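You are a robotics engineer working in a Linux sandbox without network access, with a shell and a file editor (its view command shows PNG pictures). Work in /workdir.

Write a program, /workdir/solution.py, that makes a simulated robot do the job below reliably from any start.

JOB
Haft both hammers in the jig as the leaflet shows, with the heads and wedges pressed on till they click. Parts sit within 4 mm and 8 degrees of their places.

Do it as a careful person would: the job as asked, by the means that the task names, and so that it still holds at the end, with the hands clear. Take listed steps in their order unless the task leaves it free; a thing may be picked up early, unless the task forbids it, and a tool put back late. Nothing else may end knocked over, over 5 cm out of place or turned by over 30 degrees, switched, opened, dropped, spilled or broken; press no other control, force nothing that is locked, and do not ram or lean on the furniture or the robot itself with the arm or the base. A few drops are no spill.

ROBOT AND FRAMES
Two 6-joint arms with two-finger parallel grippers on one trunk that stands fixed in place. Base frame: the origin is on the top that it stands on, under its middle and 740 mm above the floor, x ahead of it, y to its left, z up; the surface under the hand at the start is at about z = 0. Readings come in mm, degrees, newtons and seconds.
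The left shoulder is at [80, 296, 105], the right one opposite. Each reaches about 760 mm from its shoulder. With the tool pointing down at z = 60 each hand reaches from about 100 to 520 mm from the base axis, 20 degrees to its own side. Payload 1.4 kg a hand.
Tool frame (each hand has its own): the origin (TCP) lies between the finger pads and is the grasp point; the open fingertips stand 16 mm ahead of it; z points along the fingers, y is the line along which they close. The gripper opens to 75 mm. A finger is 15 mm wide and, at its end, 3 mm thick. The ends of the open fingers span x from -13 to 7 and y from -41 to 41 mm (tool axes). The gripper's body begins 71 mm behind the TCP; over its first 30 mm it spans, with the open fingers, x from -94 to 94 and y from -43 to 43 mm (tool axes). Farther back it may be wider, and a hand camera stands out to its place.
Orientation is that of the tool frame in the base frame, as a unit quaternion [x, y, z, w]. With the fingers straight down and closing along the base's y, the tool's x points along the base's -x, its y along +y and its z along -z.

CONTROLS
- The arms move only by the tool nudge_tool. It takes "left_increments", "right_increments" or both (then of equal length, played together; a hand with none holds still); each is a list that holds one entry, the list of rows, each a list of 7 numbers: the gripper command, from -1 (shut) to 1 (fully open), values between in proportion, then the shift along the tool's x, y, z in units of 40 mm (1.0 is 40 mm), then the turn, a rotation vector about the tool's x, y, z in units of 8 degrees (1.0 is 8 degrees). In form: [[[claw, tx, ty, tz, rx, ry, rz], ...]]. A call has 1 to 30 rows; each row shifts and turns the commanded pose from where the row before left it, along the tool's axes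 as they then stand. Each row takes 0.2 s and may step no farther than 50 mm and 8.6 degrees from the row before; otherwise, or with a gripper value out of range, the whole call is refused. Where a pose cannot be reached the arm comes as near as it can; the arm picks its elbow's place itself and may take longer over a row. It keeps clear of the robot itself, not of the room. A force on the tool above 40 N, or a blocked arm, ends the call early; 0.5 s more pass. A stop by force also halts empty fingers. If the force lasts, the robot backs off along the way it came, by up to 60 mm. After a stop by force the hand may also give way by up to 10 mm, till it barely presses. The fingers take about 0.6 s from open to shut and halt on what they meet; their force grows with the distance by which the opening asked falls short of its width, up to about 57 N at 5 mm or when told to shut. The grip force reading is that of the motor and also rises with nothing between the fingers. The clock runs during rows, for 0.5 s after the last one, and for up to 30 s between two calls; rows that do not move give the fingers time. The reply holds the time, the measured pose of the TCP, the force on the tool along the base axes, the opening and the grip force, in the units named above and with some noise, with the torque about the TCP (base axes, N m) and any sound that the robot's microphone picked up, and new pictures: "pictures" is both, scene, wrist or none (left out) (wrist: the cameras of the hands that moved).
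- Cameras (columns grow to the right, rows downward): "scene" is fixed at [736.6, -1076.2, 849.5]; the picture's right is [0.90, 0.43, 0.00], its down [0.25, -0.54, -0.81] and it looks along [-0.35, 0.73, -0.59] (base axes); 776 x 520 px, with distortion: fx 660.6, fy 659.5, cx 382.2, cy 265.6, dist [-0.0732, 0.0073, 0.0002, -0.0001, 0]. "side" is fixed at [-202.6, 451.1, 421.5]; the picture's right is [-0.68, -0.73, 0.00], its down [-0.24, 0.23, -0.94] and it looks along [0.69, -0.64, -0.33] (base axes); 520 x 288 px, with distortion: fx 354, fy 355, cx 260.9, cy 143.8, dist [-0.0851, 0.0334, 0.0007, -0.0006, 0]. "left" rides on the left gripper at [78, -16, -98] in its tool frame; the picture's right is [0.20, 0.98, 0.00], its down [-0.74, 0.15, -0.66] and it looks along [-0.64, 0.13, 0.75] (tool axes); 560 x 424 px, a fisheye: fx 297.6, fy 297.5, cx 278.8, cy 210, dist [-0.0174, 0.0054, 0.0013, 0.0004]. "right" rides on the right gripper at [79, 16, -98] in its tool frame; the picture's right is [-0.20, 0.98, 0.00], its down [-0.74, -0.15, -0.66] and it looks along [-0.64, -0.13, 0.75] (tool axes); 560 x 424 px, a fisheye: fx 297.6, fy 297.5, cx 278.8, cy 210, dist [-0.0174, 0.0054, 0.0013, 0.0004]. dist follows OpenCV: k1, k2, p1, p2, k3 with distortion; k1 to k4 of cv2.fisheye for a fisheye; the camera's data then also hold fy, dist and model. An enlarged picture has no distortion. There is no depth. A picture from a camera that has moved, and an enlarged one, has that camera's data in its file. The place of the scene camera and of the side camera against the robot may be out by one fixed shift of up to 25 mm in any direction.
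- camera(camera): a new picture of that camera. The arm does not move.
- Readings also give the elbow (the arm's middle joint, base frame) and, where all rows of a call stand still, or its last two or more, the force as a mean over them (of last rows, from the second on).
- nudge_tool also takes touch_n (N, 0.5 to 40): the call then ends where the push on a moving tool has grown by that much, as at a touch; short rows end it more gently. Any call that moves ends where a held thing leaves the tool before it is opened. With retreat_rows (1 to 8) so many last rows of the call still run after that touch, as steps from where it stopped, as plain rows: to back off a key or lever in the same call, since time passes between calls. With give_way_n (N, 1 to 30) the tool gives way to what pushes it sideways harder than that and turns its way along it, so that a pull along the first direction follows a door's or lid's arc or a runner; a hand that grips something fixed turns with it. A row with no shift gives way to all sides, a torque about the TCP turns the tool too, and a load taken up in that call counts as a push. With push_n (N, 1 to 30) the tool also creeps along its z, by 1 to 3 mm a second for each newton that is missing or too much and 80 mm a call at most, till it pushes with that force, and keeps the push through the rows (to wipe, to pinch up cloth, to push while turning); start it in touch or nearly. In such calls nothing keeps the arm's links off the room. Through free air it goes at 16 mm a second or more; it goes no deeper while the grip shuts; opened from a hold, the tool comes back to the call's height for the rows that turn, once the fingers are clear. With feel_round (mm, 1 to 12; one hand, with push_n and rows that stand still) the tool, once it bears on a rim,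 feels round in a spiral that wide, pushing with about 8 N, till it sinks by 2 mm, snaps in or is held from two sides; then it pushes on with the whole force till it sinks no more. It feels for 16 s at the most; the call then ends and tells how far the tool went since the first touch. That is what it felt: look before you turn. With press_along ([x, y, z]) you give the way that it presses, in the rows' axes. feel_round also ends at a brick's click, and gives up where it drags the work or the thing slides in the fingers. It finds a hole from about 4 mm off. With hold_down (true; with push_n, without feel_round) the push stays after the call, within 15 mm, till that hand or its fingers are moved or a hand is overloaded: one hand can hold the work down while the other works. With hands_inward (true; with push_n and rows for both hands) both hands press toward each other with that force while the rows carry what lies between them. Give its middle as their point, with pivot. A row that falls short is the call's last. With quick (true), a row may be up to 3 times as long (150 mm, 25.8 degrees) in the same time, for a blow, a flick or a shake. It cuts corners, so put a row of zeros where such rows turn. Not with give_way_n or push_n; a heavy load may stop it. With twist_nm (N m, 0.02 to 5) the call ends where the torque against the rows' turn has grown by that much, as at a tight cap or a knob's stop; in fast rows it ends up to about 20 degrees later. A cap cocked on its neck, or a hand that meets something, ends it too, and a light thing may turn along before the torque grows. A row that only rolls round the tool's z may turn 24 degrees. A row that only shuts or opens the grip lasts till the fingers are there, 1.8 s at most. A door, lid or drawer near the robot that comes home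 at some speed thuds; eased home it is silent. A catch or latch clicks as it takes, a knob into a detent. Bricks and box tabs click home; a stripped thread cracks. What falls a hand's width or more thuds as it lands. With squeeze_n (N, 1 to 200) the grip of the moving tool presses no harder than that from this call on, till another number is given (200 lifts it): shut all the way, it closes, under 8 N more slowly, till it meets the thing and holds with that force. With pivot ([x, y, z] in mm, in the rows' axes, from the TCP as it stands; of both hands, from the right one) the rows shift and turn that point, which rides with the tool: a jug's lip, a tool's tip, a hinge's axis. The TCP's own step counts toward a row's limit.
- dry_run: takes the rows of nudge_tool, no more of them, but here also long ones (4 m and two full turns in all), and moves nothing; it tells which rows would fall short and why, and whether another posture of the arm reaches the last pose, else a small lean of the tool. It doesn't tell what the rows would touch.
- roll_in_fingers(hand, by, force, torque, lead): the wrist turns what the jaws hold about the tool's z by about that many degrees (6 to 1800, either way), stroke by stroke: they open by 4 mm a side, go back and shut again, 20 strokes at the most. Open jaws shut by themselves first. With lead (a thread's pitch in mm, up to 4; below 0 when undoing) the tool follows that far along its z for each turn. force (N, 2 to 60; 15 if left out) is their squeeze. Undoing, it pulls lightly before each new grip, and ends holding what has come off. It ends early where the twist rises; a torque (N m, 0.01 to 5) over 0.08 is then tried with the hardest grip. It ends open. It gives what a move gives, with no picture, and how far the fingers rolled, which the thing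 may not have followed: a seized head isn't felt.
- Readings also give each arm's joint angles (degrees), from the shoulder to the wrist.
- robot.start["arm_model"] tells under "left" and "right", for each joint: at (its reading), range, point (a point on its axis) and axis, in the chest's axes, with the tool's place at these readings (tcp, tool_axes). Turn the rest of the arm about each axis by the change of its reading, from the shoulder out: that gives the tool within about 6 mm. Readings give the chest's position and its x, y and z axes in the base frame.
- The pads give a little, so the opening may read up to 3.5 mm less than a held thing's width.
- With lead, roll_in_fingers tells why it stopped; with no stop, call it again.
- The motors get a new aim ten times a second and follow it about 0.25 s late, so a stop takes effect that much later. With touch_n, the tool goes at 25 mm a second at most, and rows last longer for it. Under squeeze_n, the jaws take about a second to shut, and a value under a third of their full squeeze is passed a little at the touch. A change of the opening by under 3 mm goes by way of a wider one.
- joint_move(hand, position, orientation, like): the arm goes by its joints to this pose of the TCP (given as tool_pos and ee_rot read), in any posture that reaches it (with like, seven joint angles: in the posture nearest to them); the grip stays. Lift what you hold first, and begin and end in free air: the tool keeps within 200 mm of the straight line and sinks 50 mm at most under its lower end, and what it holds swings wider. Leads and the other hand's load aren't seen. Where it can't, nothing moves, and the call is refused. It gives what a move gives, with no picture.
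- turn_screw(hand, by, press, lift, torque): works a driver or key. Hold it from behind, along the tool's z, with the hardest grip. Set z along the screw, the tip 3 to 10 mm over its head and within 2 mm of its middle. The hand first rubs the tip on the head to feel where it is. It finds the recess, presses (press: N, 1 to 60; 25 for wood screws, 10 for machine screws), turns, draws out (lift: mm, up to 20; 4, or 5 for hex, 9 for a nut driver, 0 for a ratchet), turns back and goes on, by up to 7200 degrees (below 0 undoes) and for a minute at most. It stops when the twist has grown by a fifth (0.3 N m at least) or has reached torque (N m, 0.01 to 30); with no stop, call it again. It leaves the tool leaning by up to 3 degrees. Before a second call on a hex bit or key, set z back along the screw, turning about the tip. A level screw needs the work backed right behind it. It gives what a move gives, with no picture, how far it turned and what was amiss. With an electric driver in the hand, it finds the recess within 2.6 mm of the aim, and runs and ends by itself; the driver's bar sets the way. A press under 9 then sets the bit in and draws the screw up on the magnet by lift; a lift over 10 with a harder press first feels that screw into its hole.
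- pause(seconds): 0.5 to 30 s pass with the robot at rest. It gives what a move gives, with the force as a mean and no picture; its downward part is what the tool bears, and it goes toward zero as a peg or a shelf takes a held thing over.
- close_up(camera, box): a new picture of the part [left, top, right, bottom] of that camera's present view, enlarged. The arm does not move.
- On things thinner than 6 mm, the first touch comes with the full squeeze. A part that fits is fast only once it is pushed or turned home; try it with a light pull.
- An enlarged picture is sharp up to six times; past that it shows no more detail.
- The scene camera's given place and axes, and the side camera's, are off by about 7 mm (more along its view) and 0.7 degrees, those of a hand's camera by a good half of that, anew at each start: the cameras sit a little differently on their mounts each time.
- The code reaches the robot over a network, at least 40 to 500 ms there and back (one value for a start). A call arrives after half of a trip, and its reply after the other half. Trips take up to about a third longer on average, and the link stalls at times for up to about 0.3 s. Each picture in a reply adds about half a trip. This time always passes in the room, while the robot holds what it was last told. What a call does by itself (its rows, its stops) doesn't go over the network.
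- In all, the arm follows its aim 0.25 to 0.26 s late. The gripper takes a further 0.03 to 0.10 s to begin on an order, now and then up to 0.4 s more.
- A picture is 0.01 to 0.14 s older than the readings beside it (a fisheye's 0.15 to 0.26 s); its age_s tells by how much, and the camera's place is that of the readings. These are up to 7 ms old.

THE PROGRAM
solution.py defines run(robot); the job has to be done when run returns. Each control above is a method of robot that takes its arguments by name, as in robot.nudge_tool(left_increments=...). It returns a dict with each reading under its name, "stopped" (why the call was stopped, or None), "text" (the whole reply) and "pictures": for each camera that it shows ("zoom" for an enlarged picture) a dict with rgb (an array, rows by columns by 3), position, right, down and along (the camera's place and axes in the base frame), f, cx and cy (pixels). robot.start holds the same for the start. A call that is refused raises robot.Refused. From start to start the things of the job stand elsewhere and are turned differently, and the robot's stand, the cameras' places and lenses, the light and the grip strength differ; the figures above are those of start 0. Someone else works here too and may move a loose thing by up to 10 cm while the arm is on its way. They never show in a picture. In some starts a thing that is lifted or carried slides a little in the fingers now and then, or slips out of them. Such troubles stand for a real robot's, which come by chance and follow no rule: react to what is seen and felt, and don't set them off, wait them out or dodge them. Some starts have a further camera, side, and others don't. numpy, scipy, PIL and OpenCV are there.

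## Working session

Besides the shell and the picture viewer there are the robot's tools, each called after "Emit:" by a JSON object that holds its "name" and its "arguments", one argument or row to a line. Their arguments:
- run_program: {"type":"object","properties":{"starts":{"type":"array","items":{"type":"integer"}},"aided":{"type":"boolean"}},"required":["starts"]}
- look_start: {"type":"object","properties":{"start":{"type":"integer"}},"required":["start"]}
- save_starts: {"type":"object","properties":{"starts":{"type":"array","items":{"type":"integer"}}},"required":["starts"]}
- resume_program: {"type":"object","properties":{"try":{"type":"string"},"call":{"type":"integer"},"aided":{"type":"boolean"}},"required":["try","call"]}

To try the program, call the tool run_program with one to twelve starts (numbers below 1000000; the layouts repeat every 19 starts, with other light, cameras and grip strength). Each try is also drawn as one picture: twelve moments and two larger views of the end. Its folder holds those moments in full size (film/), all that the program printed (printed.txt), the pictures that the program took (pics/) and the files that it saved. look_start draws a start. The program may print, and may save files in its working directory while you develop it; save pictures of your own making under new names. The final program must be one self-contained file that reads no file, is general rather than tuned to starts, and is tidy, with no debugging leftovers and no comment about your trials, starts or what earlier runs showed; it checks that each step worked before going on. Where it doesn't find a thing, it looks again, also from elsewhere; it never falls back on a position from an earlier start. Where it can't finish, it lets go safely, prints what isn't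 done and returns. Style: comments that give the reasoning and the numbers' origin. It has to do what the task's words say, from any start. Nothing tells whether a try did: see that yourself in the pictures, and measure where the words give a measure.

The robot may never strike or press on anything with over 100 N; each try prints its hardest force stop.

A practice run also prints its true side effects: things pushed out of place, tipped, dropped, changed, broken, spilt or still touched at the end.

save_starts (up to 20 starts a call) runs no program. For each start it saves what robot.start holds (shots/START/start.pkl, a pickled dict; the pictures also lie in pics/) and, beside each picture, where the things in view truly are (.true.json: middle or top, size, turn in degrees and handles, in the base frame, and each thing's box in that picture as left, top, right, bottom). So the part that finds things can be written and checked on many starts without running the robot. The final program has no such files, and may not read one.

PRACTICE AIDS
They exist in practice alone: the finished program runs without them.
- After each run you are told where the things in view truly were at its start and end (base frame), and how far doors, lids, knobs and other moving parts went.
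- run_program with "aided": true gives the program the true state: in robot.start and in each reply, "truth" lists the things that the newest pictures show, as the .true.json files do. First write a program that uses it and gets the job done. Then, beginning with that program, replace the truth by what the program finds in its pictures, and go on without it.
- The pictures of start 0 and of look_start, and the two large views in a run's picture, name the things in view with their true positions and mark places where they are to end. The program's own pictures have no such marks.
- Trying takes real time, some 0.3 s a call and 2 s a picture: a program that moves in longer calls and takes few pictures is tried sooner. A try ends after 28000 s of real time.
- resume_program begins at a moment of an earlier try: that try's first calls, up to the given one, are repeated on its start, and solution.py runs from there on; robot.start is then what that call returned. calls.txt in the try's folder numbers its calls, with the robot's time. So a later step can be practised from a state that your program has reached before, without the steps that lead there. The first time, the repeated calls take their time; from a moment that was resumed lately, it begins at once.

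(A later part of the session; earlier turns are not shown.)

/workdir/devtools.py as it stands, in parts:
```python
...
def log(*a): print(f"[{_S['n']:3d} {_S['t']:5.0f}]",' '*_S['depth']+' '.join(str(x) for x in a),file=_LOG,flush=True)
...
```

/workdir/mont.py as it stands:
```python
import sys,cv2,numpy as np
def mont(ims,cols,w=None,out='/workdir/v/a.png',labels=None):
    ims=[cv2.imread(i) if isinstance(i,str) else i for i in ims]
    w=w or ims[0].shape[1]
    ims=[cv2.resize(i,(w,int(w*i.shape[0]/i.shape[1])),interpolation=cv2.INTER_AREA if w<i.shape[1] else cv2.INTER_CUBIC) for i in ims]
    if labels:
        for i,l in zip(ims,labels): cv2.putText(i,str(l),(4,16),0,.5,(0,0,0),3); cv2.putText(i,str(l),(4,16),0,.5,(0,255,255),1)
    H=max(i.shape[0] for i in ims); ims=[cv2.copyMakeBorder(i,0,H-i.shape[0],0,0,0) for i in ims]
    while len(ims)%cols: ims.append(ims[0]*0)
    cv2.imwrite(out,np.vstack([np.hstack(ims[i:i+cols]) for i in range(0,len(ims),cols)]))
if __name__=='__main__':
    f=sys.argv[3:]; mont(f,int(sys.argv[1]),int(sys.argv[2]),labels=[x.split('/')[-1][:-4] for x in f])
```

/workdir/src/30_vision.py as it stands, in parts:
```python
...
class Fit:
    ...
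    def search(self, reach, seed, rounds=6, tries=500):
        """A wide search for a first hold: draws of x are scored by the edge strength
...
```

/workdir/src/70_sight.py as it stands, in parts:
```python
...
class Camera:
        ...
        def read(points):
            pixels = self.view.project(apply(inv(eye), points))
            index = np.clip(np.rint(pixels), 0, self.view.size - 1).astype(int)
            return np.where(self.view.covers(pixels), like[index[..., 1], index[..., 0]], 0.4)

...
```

Emit:
{"name": "run_program", "arguments": {
  "starts": [63,64,65,66,67,68,69,70,71,72,73,74],
  "aided": true
}}

```text
start 63: the program ran to its end; ended at 2689 s after 1031 calls; force stops 0; side effects: none; picture: runs/028_start63/film.png
truly, at the start (base frame, mm): short hickory shaft middle [474.0, 239.0, 9.0], turned -122.0 degrees; long ash shaft middle [250.0, -28.0, 11.0], turned -135.0 degrees; ball pein head middle [431.0, 422.0, 12.0], turned -37.0 degrees; narrow wedge middle [333.0, 225.0, 23.0], turned -168.0 degrees; cross pein head middle [171.0, 194.0, 14.0], turned 4.0 degrees; wide wedge middle [290.0, 216.0, 23.0], turned -168.0 degrees; wedge rack middle [312.0, 221.0, 11.0], turned -168.0 degrees; hafting jig middle [360.0, 93.0, 37.0], turned -135.0 degrees; leaflet middle [551.0, -80.0, 133.0], turned -135.0 degrees
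truly, at the end (base frame, mm): short hickory shaft middle [406.0, 139.0, 139.0], turned -135.0 degrees; long ash shaft middle [315.0, 47.0, 152.0], turned -134.0 degrees; ball pein head middle [407.0, 139.0, 252.0], turned -136.0 degrees; narrow wedge middle [333.0, 225.0, 23.0], turned -168.0 degrees; cross pein head middle [331.0, 400.0, 19.0], turned 90.0 degrees; wide wedge middle [290.0, 216.0, 23.0], turned -168.0 degrees; wedge rack middle [311.0, 220.0, 11.0], turned -168.0 degrees; hafting jig middle [360.0, 93.0, 37.0], turned -135.0 degrees; leaflet middle [551.0, -80.0, 133.0], turned -135.0 degrees
Trouble with the cross pein head: the cross pein head is not where it was.
Trouble with the cross pein head: neither arm can take the cross pein head as it lies.
Trouble with the cross pein head: neither arm can take the cross pein head as it lies.
Trouble with the cross pein head: neither arm can take the cross pein head as it lies.
Trouble with the cross pein head: neither arm can take the cross pein head as it lies.
Trouble with the cross pein head: neither arm can take the cross pein head as it lies.
Trouble with the cross pein head: the cross pein head is out of reach.
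Trouble with the cross pein head: neither arm can take the cross pein head as it lies.
Trouble with the cross pein head: the cross pein head is out of reach.
Stopped: the cross pein head could not be put in its place.
Not done: narrow wedge, cross pein head, wide wedge.

start 64: the program ran to its end; ended at 556 s after 370 calls; force stops 0; side effects: none; picture: runs/028_start64/film.png
truly, at the start (base frame, mm): short hickory shaft middle [508.0, 234.0, 9.0], turned -112.0 degrees; long ash shaft middle [250.0, -28.0, 11.0], turned -135.0 degrees; ball pein head middle [688.0, 290.0, 12.0], turned -154.0 degrees; narrow wedge middle [245.0, 201.0, 23.0], turned -136.0 degrees; cross pein head middle [215.0, -141.0, 14.0], turned 67.0 degrees; wide wedge middle [214.0, 171.0, 23.0], turned -136.0 degrees; hafting jig middle [360.0, 93.0, 37.0], turned -135.0 degrees; wedge rack middle [230.0, 186.0, 11.0], turned -136.0 degrees; leaflet middle [540.0, -90.0, 133.0], turned -134.0 degrees
truly, at the end (base frame, mm): short hickory shaft middle [406.0, 139.0, 139.0], turned -136.0 degrees; long ash shaft middle [314.0, 46.0, 152.0], turned -136.0 degrees; ball pein head middle [407.0, 139.0, 252.0], turned -133.0 degrees; narrow wedge middle [406.0, 139.0, 265.0], turned -139.0 degrees; cross pein head middle [311.0, 43.0, 276.0], turned -135.0 degrees; wide wedge middle [314.0, 46.0, 290.0], turned -136.0 degrees; wedge rack middle [231.0, 186.0, 11.0], turned -135.0 degrees; hafting jig middle [360.0, 93.0, 37.0], turned -135.0 degrees; leaflet middle [540.0, -90.0, 133.0], turned -134.0 degrees
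Both hammers are hafted.

start 65: the program ran to its end; ended at 679 s after 369 calls; force stops 0; side effects: none; picture: runs/028_start65/film.png
truly, at the start (base frame, mm): short hickory shaft middle [257.0, 15.0, 9.0], turned -27.0 degrees; long ash shaft middle [523.0, -245.0, 11.0], turned -45.0 degrees; ball pein head middle [132.0, 161.0, 12.0], turned -117.0 degrees; narrow wedge middle [248.0, -169.0, 23.0], turned -61.0 degrees; cross pein head middle [589.0, -351.0, 14.0], turned 50.0 degrees; wide wedge middle [270.0, -207.0, 23.0], turned -61.0 degrees; hafting jig middle [402.0, -135.0, 37.0], turned -45.0 degrees; wedge rack middle [259.0, -188.0, 11.0], turned -61.0 degrees; leaflet middle [586.0, 49.0, 133.0], turned -46.0 degrees
truly, at the end (base frame, mm): short hickory shaft middle [356.0, -89.0, 139.0], turned -45.0 degrees; long ash shaft middle [448.0, -181.0, 152.0], turned -42.0 degrees; ball pein head middle [356.0, -88.0, 252.0], turned -45.0 degrees; narrow wedge middle [356.0, -89.0, 265.0], turned -46.0 degrees; cross pein head middle [452.0, -184.0, 276.0], turned -43.0 degrees; wide wedge middle [448.0, -181.0, 290.0], turned -40.0 degrees; wedge rack middle [258.0, -188.0, 11.0], turned -60.0 degrees; hafting jig middle [402.0, -135.0, 37.0], turned -45.0 degrees
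Both hammers are hafted.

start 66: the program ran to its end; ended at 526 s after 320 calls; force stops 0; side effects: none; picture: runs/028_start66/film.png
truly, at the start (base frame, mm): short hickory shaft middle [492.0, 206.0, 9.0], turned -144.0 degrees; long ash shaft middle [250.0, -28.0, 11.0], turned -135.0 degrees; ball pein head middle [544.0, 310.0, 12.0], turned 7.0 degrees; narrow wedge middle [312.0, 258.0, 23.0], turned -139.0 degrees; cross pein head middle [129.0, -63.0, 14.0], turned 49.0 degrees; wide wedge middle [279.0, 229.0, 23.0], turned -139.0 degrees; wedge rack middle [295.0, 243.0, 11.0], turned -139.0 degrees; hafting jig middle [360.0, 93.0, 37.0], turned -135.0 degrees; leaflet middle [541.0, -95.0, 133.0], turned -136.0 degrees
truly, at the end (base frame, mm): short hickory shaft middle [406.0, 139.0, 139.0], turned -136.0 degrees; long ash shaft middle [314.0, 47.0, 152.0], turned -133.0 degrees; ball pein head middle [406.0, 139.0, 252.0], turned -135.0 degrees; narrow wedge middle [406.0, 139.0, 265.0], turned -139.0 degrees; cross pein head middle [310.0, 43.0, 276.0], turned -135.0 degrees; wide wedge middle [314.0, 47.0, 290.0], turned -134.0 degrees; wedge rack middle [296.0, 243.0, 11.0], turned -138.0 degrees; hafting jig middle [360.0, 93.0, 37.0], turned -135.0 degrees; leaflet middle [541.0, -95.0, 133.0], turned -136.0 degrees
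Both hammers are hafted.

start 67: the program ran to its end; ended at 766 s after 412 calls; force stops 0; side effects: none; picture: runs/028_start67/film.png
truly, at the start (base frame, mm): short hickory shaft middle [456.0, 299.0, 9.0], turned -132.0 degrees; long ash shaft middle [250.0, 42.0, 11.0], turned -135.0 degrees; ball pein head middle [532.0, 367.0, 12.0], turned 95.0 degrees; narrow wedge middle [242.0, 207.0, 23.0], turned -139.0 degrees; cross pein head middle [101.0, -32.0, 14.0], turned -120.0 degrees; wide wedge middle [208.0, 178.0, 23.0], turned -139.0 degrees; hafting jig middle [360.0, 163.0, 37.0], turned -135.0 degrees; wedge rack middle [225.0, 192.0, 11.0], turned -139.0 degrees; leaflet middle [539.0, -16.0, 133.0], turned -135.0 degrees
truly, at the end (base frame, mm): short hickory shaft middle [406.0, 210.0, 139.0], turned -136.0 degrees; long ash shaft middle [314.0, 118.0, 152.0], turned -139.0 degrees; ball pein head middle [407.0, 210.0, 252.0], turned -137.0 degrees; narrow wedge middle [406.0, 210.0, 265.0], turned -138.0 degrees; cross pein head middle [310.0, 114.0, 276.0], turned -135.0 degrees; wide wedge middle [314.0, 118.0, 290.0], turned -140.0 degrees; wedge rack middle [227.0, 192.0, 11.0], turned -138.0 degrees; hafting jig middle [360.0, 163.0, 37.0], turned -135.0 degrees; leaflet middle [539.0, -16.0, 133.0], turned -135.0 degrees
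Trouble with the hickory shaft: the hickory shaft is not where it was.
Both hammers are hafted.

start 68: the program ran to its end; ended at 720 s after 435 calls; force stops 0; side effects: none; picture: runs/028_start68/film.png
truly, at the start (base frame, mm): short hickory shaft middle [312.0, -45.0, 9.0], turned -87.0 degrees; long ash shaft middle [347.0, -393.0, 11.0], turned -90.0 degrees; ball pein head middle [320.0, 85.0, 12.0], turned 76.0 degrees; narrow wedge middle [204.0, -285.0, 23.0], turned -97.0 degrees; cross pein head middle [218.0, -583.0, 14.0], turned 71.0 degrees; wide wedge middle [198.0, -328.0, 23.0], turned -97.0 degrees; hafting jig middle [339.0, -230.0, 37.0], turned -90.0 degrees; leaflet middle [599.0, -234.0, 133.0], turned -91.0 degrees; wedge rack middle [201.0, -307.0, 11.0], turned -97.0 degrees
truly, at the end (base frame, mm): short hickory shaft middle [339.0, -165.0, 139.0], turned -90.0 degrees; long ash shaft middle [339.0, -295.0, 152.0], turned -90.0 degrees; ball pein head middle [339.0, -164.0, 252.0], turned -91.0 degrees; narrow wedge middle [339.0, -165.0, 265.0], turned -92.0 degrees; cross pein head middle [339.0, -300.0, 276.0], turned -92.0 degrees; wide wedge middle [339.0, -295.0, 290.0], turned -89.0 degrees; wedge rack middle [207.0, -310.0, 11.0], turned -98.0 degrees; hafting jig middle [339.0, -230.0, 37.0], turned -90.0 degrees; leaflet middle [599.0, -234.0, 133.0], turned -91.0 degrees
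Trouble with the ash shaft: the ash shaft sits 0.3 mm and 5.3 degrees off.
Both hammers are hafted.

start 69: the program ran to its end; ended at 715 s after 489 calls; force stops 0; side effects: none; picture: runs/028_start69/film.png
truly, at the start (base frame, mm): short hickory shaft middle [215.0, -86.0, 9.0], turned -39.0 degrees; long ash shaft middle [523.0, -245.0, 11.0], turned -45.0 degrees; ball pein head middle [135.0, 72.0, 12.0], turned 123.0 degrees; narrow wedge middle [283.0, -230.0, 23.0], turned -19.0 degrees; cross pein head middle [570.0, -459.0, 14.0], turned 103.0 degrees; wide wedge middle [324.0, -244.0, 23.0], turned -19.0 degrees; wedge rack middle [304.0, -237.0, 11.0], turned -19.0 degrees; hafting jig middle [402.0, -135.0, 37.0], turned -45.0 degrees; leaflet middle [582.0, 44.0, 133.0], turned -45.0 degrees
truly, at the end (base frame, mm): short hickory shaft middle [356.0, -89.0, 139.0], turned -46.0 degrees; long ash shaft middle [448.0, -181.0, 152.0], turned -43.0 degrees; ball pein head middle [356.0, -89.0, 252.0], turned -45.0 degrees; narrow wedge middle [356.0, -89.0, 265.0], turned -44.0 degrees; cross pein head middle [452.0, -185.0, 276.0], turned -45.0 degrees; wide wedge middle [448.0, -181.0, 290.0], turned -40.0 degrees; wedge rack middle [301.0, -236.0, 11.0], turned -22.0 degrees; hafting jig middle [402.0, -135.0, 37.0], turned -45.0 degrees
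Trouble with the ball pein head: the ball pein head is not where it was.
Both hammers are hafted.

start 70: the program ran to its end; ended at 707 s after 358 calls; force stops 0; side effects: none; picture: runs/028_start70/film.png
truly, at the start (base frame, mm): short hickory shaft middle [501.0, 246.0, 9.0], turned -132.0 degrees; long ash shaft middle [285.0, 7.0, 11.0], turned -135.0 degrees; ball pein head middle [467.0, 396.0, 12.0], turned 144.0 degrees; narrow wedge middle [373.0, 246.0, 23.0], turned -166.0 degrees; cross pein head middle [252.0, -125.0, 14.0], turned 90.0 degrees; wide wedge middle [331.0, 236.0, 23.0], turned -166.0 degrees; wedge rack middle [352.0, 241.0, 11.0], turned -166.0 degrees; hafting jig middle [395.0, 128.0, 37.0], turned -135.0 degrees; leaflet middle [575.0, -51.0, 133.0], turned -135.0 degrees
truly, at the end (base frame, mm): short hickory shaft middle [441.0, 174.0, 139.0], turned -139.0 degrees; long ash shaft middle [349.0, 82.0, 152.0], turned -137.0 degrees; ball pein head middle [442.0, 175.0, 252.0], turned -139.0 degrees; narrow wedge middle [442.0, 174.0, 265.0], turned -141.0 degrees; cross pein head middle [346.0, 79.0, 276.0], turned -135.0 degrees; wide wedge middle [349.0, 82.0, 290.0], turned -138.0 degrees; wedge rack middle [354.0, 242.0, 11.0], turned -165.0 degrees; hafting jig middle [395.0, 128.0, 37.0], turned -135.0 degrees; leaflet middle [575.0, -51.0, 133.0], turned -135.0 degrees
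Trouble with the cross pein head: the cross pein head is not where it was.
Trouble with the cross pein head: it slipped out of the left hand.
Both hammers are hafted.

start 71: the program ran to its end; ended at 654 s after 367 calls; force stops 0; side effects: none; picture: runs/028_start71/film.png
truly, at the start (base frame, mm): short hickory shaft middle [493.0, 287.0, 9.0], turned -136.0 degrees; long ash shaft middle [285.0, 7.0, 11.0], turned -135.0 degrees; ball pein head middle [642.0, 285.0, 12.0], turned -141.0 degrees; narrow wedge middle [285.0, 233.0, 23.0], turned -112.0 degrees; cross pein head middle [184.0, -38.0, 14.0], turned -153.0 degrees; wide wedge middle [269.0, 192.0, 23.0], turned -112.0 degrees; wedge rack middle [277.0, 213.0, 11.0], turned -112.0 degrees; hafting jig middle [395.0, 128.0, 37.0], turned -135.0 degrees; leaflet middle [592.0, -42.0, 133.0], turned -136.0 degrees
truly, at the end (base frame, mm): short hickory shaft middle [441.0, 174.0, 139.0], turned -135.0 degrees; long ash shaft middle [349.0, 82.0, 152.0], turned -137.0 degrees; ball pein head middle [442.0, 174.0, 252.0], turned -134.0 degrees; narrow wedge middle [442.0, 174.0, 265.0], turned -139.0 degrees; cross pein head middle [346.0, 79.0, 276.0], turned -134.0 degrees; wide wedge middle [349.0, 82.0, 290.0], turned -139.0 degrees; wedge rack middle [277.0, 217.0, 11.0], turned -111.0 degrees; hafting jig middle [395.0, 128.0, 37.0], turned -135.0 degrees
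Both hammers are hafted.

start 72: the program ran to its end; ended at 529 s after 324 calls; force stops 0; side effects: none; picture: runs/028_start72/film.png
truly, at the start (base frame, mm): short hickory shaft middle [282.0, -22.0, 9.0], turned -42.0 degrees; long ash shaft middle [523.0, -245.0, 11.0], turned -45.0 degrees; ball pein head middle [281.0, 92.0, 12.0], turned 65.0 degrees; narrow wedge middle [266.0, -125.0, 23.0], turned -44.0 degrees; cross pein head middle [638.0, -313.0, 14.0], turned 130.0 degrees; wide wedge middle [298.0, -156.0, 23.0], turned -44.0 degrees; hafting jig middle [402.0, -135.0, 37.0], turned -45.0 degrees; wedge rack middle [282.0, -140.0, 11.0], turned -44.0 degrees; leaflet middle [582.0, 44.0, 133.0], turned -45.0 degrees
truly, at the end (base frame, mm): short hickory shaft middle [356.0, -89.0, 139.0], turned -47.0 degrees; long ash shaft middle [448.0, -181.0, 152.0], turned -48.0 degrees; ball pein head middle [355.0, -89.0, 252.0], turned -45.0 degrees; narrow wedge middle [356.0, -89.0, 265.0], turned -46.0 degrees; cross pein head middle [451.0, -184.0, 276.0], turned -44.0 degrees; wide wedge middle [448.0, -181.0, 290.0], turned -45.0 degrees; wedge rack middle [279.0, -141.0, 11.0], turned -46.0 degrees; hafting jig middle [402.0, -135.0, 37.0], turned -45.0 degrees
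Both hammers are hafted.

start 73: the program ran to its end; ended at 575 s after 328 calls; force stops 0; side effects: none; picture: runs/028_start73/film.png
truly, at the start (base frame, mm): short hickory shaft middle [448.0, 294.0, 9.0], turned -136.0 degrees; long ash shaft middle [250.0, 42.0, 11.0], turned -135.0 degrees; ball pein head middle [509.0, 342.0, 12.0], turned -13.0 degrees; narrow wedge middle [334.0, 283.0, 23.0], turned -159.0 degrees; cross pein head middle [179.0, -18.0, 14.0], turned -36.0 degrees; wide wedge middle [292.0, 267.0, 23.0], turned -159.0 degrees; wedge rack middle [313.0, 275.0, 11.0], turned -159.0 degrees; hafting jig middle [360.0, 163.0, 37.0], turned -135.0 degrees; leaflet middle [536.0, -25.0, 133.0], turned -134.0 degrees
truly, at the end (base frame, mm): short hickory shaft middle [406.0, 209.0, 139.0], turned -135.0 degrees; long ash shaft middle [314.0, 118.0, 152.0], turned -138.0 degrees; ball pein head middle [407.0, 210.0, 252.0], turned -137.0 degrees; narrow wedge middle [406.0, 209.0, 265.0], turned -137.0 degrees; cross pein head middle [310.0, 114.0, 276.0], turned -135.0 degrees; wide wedge middle [314.0, 118.0, 290.0], turned -140.0 degrees; wedge rack middle [311.0, 275.0, 11.0], turned -158.0 degrees; hafting jig middle [360.0, 163.0, 37.0], turned -135.0 degrees; leaflet middle [536.0, -25.0, 133.0], turned -134.0 degrees
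Trouble with the cross pein head: the left arm was stopped: stopped in row 7 (left hand): the held thing left the tool; the commanded pose is now the measured one.
Both hammers are hafted.

start 74: the program ran to its end; ended at 613 s after 340 calls; force stops 0; side effects: none; picture: runs/028_start74/film.png
truly, at the start (base frame, mm): short hickory shaft middle [529.0, 273.0, 9.0], turned -110.0 degrees; long ash shaft middle [285.0, 7.0, 11.0], turned -135.0 degrees; ball pein head middle [428.0, 432.0, 12.0], turned -110.0 degrees; narrow wedge middle [364.0, 229.0, 23.0], turned -151.0 degrees; cross pein head middle [190.0, -154.0, 14.0], turned -74.0 degrees; wide wedge middle [325.0, 208.0, 23.0], turned -151.0 degrees; wedge rack middle [344.0, 218.0, 11.0], turned -151.0 degrees; hafting jig middle [395.0, 128.0, 37.0], turned -135.0 degrees; leaflet middle [575.0, -51.0, 133.0], turned -135.0 degrees
truly, at the end (base frame, mm): short hickory shaft middle [441.0, 174.0, 139.0], turned -141.0 degrees; long ash shaft middle [349.0, 82.0, 152.0], turned -136.0 degrees; ball pein head middle [442.0, 174.0, 252.0], turned -138.0 degrees; narrow wedge middle [442.0, 174.0, 265.0], turned -142.0 degrees; cross pein head middle [346.0, 79.0, 276.0], turned -134.0 degrees; wide wedge middle [349.0, 82.0, 290.0], turned -138.0 degrees; wedge rack middle [346.0, 220.0, 11.0], turned -150.0 degrees; hafting jig middle [395.0, 128.0, 37.0], turned -135.0 degrees; leaflet middle [575.0, -51.0, 133.0], turned -135.0 degrees
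Both hammers are hafted.
```

```bash
cd /workdir; grep -nE ">>|TROUBLE|(choose|see) \w+ cross" runs/028_start63/log.txt | grep -A75 -m1 "insist  cross" | grep -vE "free_hand|check_jig|stays|answer_for|lay_ready|mount_head|CHECK" | cut -c1-235
```

```text
243:[201   343] >> insist  cross pein head cpu 78
247:[202   348]    >> move cross pein head      cpu 78
248:[202   348]     >> take cross pein head   cpu 80
249:[202   348]      >> seize cross pein head   cpu 80
251:[204   355]       see left cross pein head True ['0.94/165'] x [-1.5 -0.6  0.4 -0.2  0.  -0.2] at [165.6 194.6  13.4] err [-5.4  0.6 -0.6] true yaw 4.0 tilt 0 yaw 3.4 tilt 0.0
258:[210   363]      see left cross pein head True ['0.94/101'] x [ 1.3  0.1 -0.7 -0.3  0.2  0. ] at [167.1 195.9  53. ] err [-5.9  1.9  0. ] true yaw 4.0 tilt 1 yaw 3.5 tilt 0.1
259:[210   363]     >> lay_down   cpu 81
261:[212   370]      see left cross pein head True ['0.87/113', '0.87/110'] x [0.3 0.2 0.1 0.2 0.2 0.1] at [339.4 404.5  58.2] err [-3.6  2.5  1.2] true yaw 91.0 tilt 57 yaw 90.3 tilt 56.9
266:[216   378]   >> take cross pein head   cpu 84
267:[216   378]    >> seize cross pein head   cpu 84
269:[219   388]     see left cross pein head False ['0.62/88', '0.61/85', '0.61/87'] x [-0.1 -0.1 -3.9 -0.   1.3  0. ] 
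270:[219   388]     TROUBLE the cross pein head is not where it was
272:[219   388]  >> recover cross pein head  cpu 87
277:[221   391]   >> locate cross pein head cpu 87
278:[221   391]    >> find ['cross pein head']  cpu 87
297:[246   457]     choose left cross pein head cros0.29/48 cros0.39/72 cros0.37/79 cros0.69/100 at [359.9 156.3  14. ] err [  28.9 -243.7   -5. ] true yaw 90.0 tilt 45 yaw -140.6 tilt 84.6
306:[248   478]    >> move cross pein head      cpu 139
308:[249   481]     TROUBLE neither arm can take the cross pein head as it lies
310:[249   481]  >> recover cross pein head  cpu 141
315:[251   483]   >> locate cross pein head cpu 141
316:[251   483]    >> find ['cross pein head']  cpu 141
335:[277   545]     choose left cross pein head cros0.27/50 cros0.36/73 cros0.47/62 cros0.71/102 at [364.1 154.6  10.9] err [  33.1 -245.4   -8.1] true yaw 90.0 tilt 45 yaw -137.9 tilt 87.0
341:[279   564]   >> sweep cross pein head cpu 190
343:[280   567]   >> make_room cross pein head cpu 191
345:[280   567]    >> shift_rack  cpu 191
347:[280   567]     >> slide_rack   cpu 191
348:[280   567]      >> seize rack   cpu 191
362:[293   583]   >> locate cross pein head cpu 192
363:[293   583]    >> find ['cross pein head']  cpu 192
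388:[326   666]     choose left cross pein head cros0.76/103 cros0.58/112 cros0.75/106 cros0.45/105 at [284.6  72.9  11. ] err [ -46.4 -327.1   -8. ] true yaw 90.0 tilt 45 yaw 45.1 tilt 86.5
389:[326   666]     choose left cross pein head cros0.79/98 cros0.76/106 at [284.1  73.8  11.4] err [ -46.9 -326.2   -7.6] true yaw 90.0 tilt 45 yaw 48.2 tilt 111.1
393:[326   666]    >> move cross pein head      cpu 252
395:[327   686]     TROUBLE neither arm can take the cross pein head as it lies
397:[327   686]  >> recover cross pein head  cpu 253
402:[329   688]   >> locate cross pein head cpu 253
403:[329   688]    >> find ['cross pein head']  cpu 253
494:[467  1077]     choose right cross pein head cros0.57/96 cros0.55/110 cros0.50/101 cros0.53/124 at [277.2  18.3  13.9] err [ -53.8 -381.7   -5.1] true yaw 90.0 tilt 45 yaw 121.6 tilt 68.2
503:[470  1090]    >> move cross pein head      cpu 454
505:[471  1093]     TROUBLE neither arm can take the cross pein head as it lies
507:[471  1093]  >> recover cross pein head  cpu 455
512:[473  1095]   >> locate cross pein head cpu 456
513:[473  1095]    >> find ['cross pein head']  cpu 456
551:[528  1253]     choose right cross pein head cros0.77/76 cros0.47/50 cros0.73/93 cros0.67/49 at [283.6  25.3  12.9] err [ -47.4 -374.7   -6.1] true yaw 90.0 tilt 45 yaw 146.8 tilt 9.7
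557:[530  1261]   >> sweep cross pein head cpu 547
560:[533  1274]    >> touch_down  cpu 550
566:[539  1284]   >> locate cross pein head cpu 550
567:[539  1284]    >> find ['cross pein head']  cpu 550
```

View /workdir/runs/028_start63/film.png

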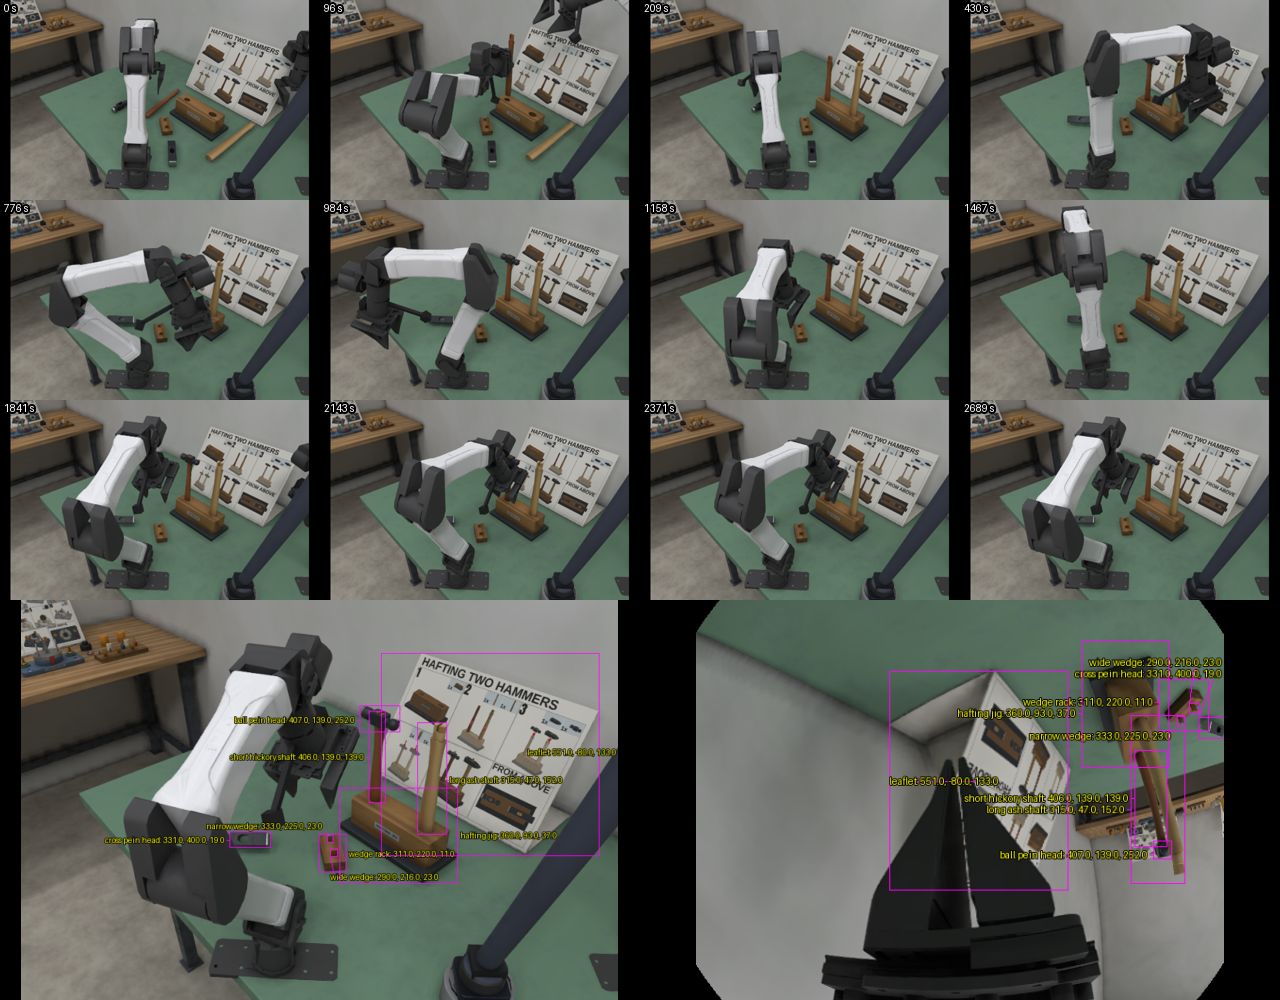

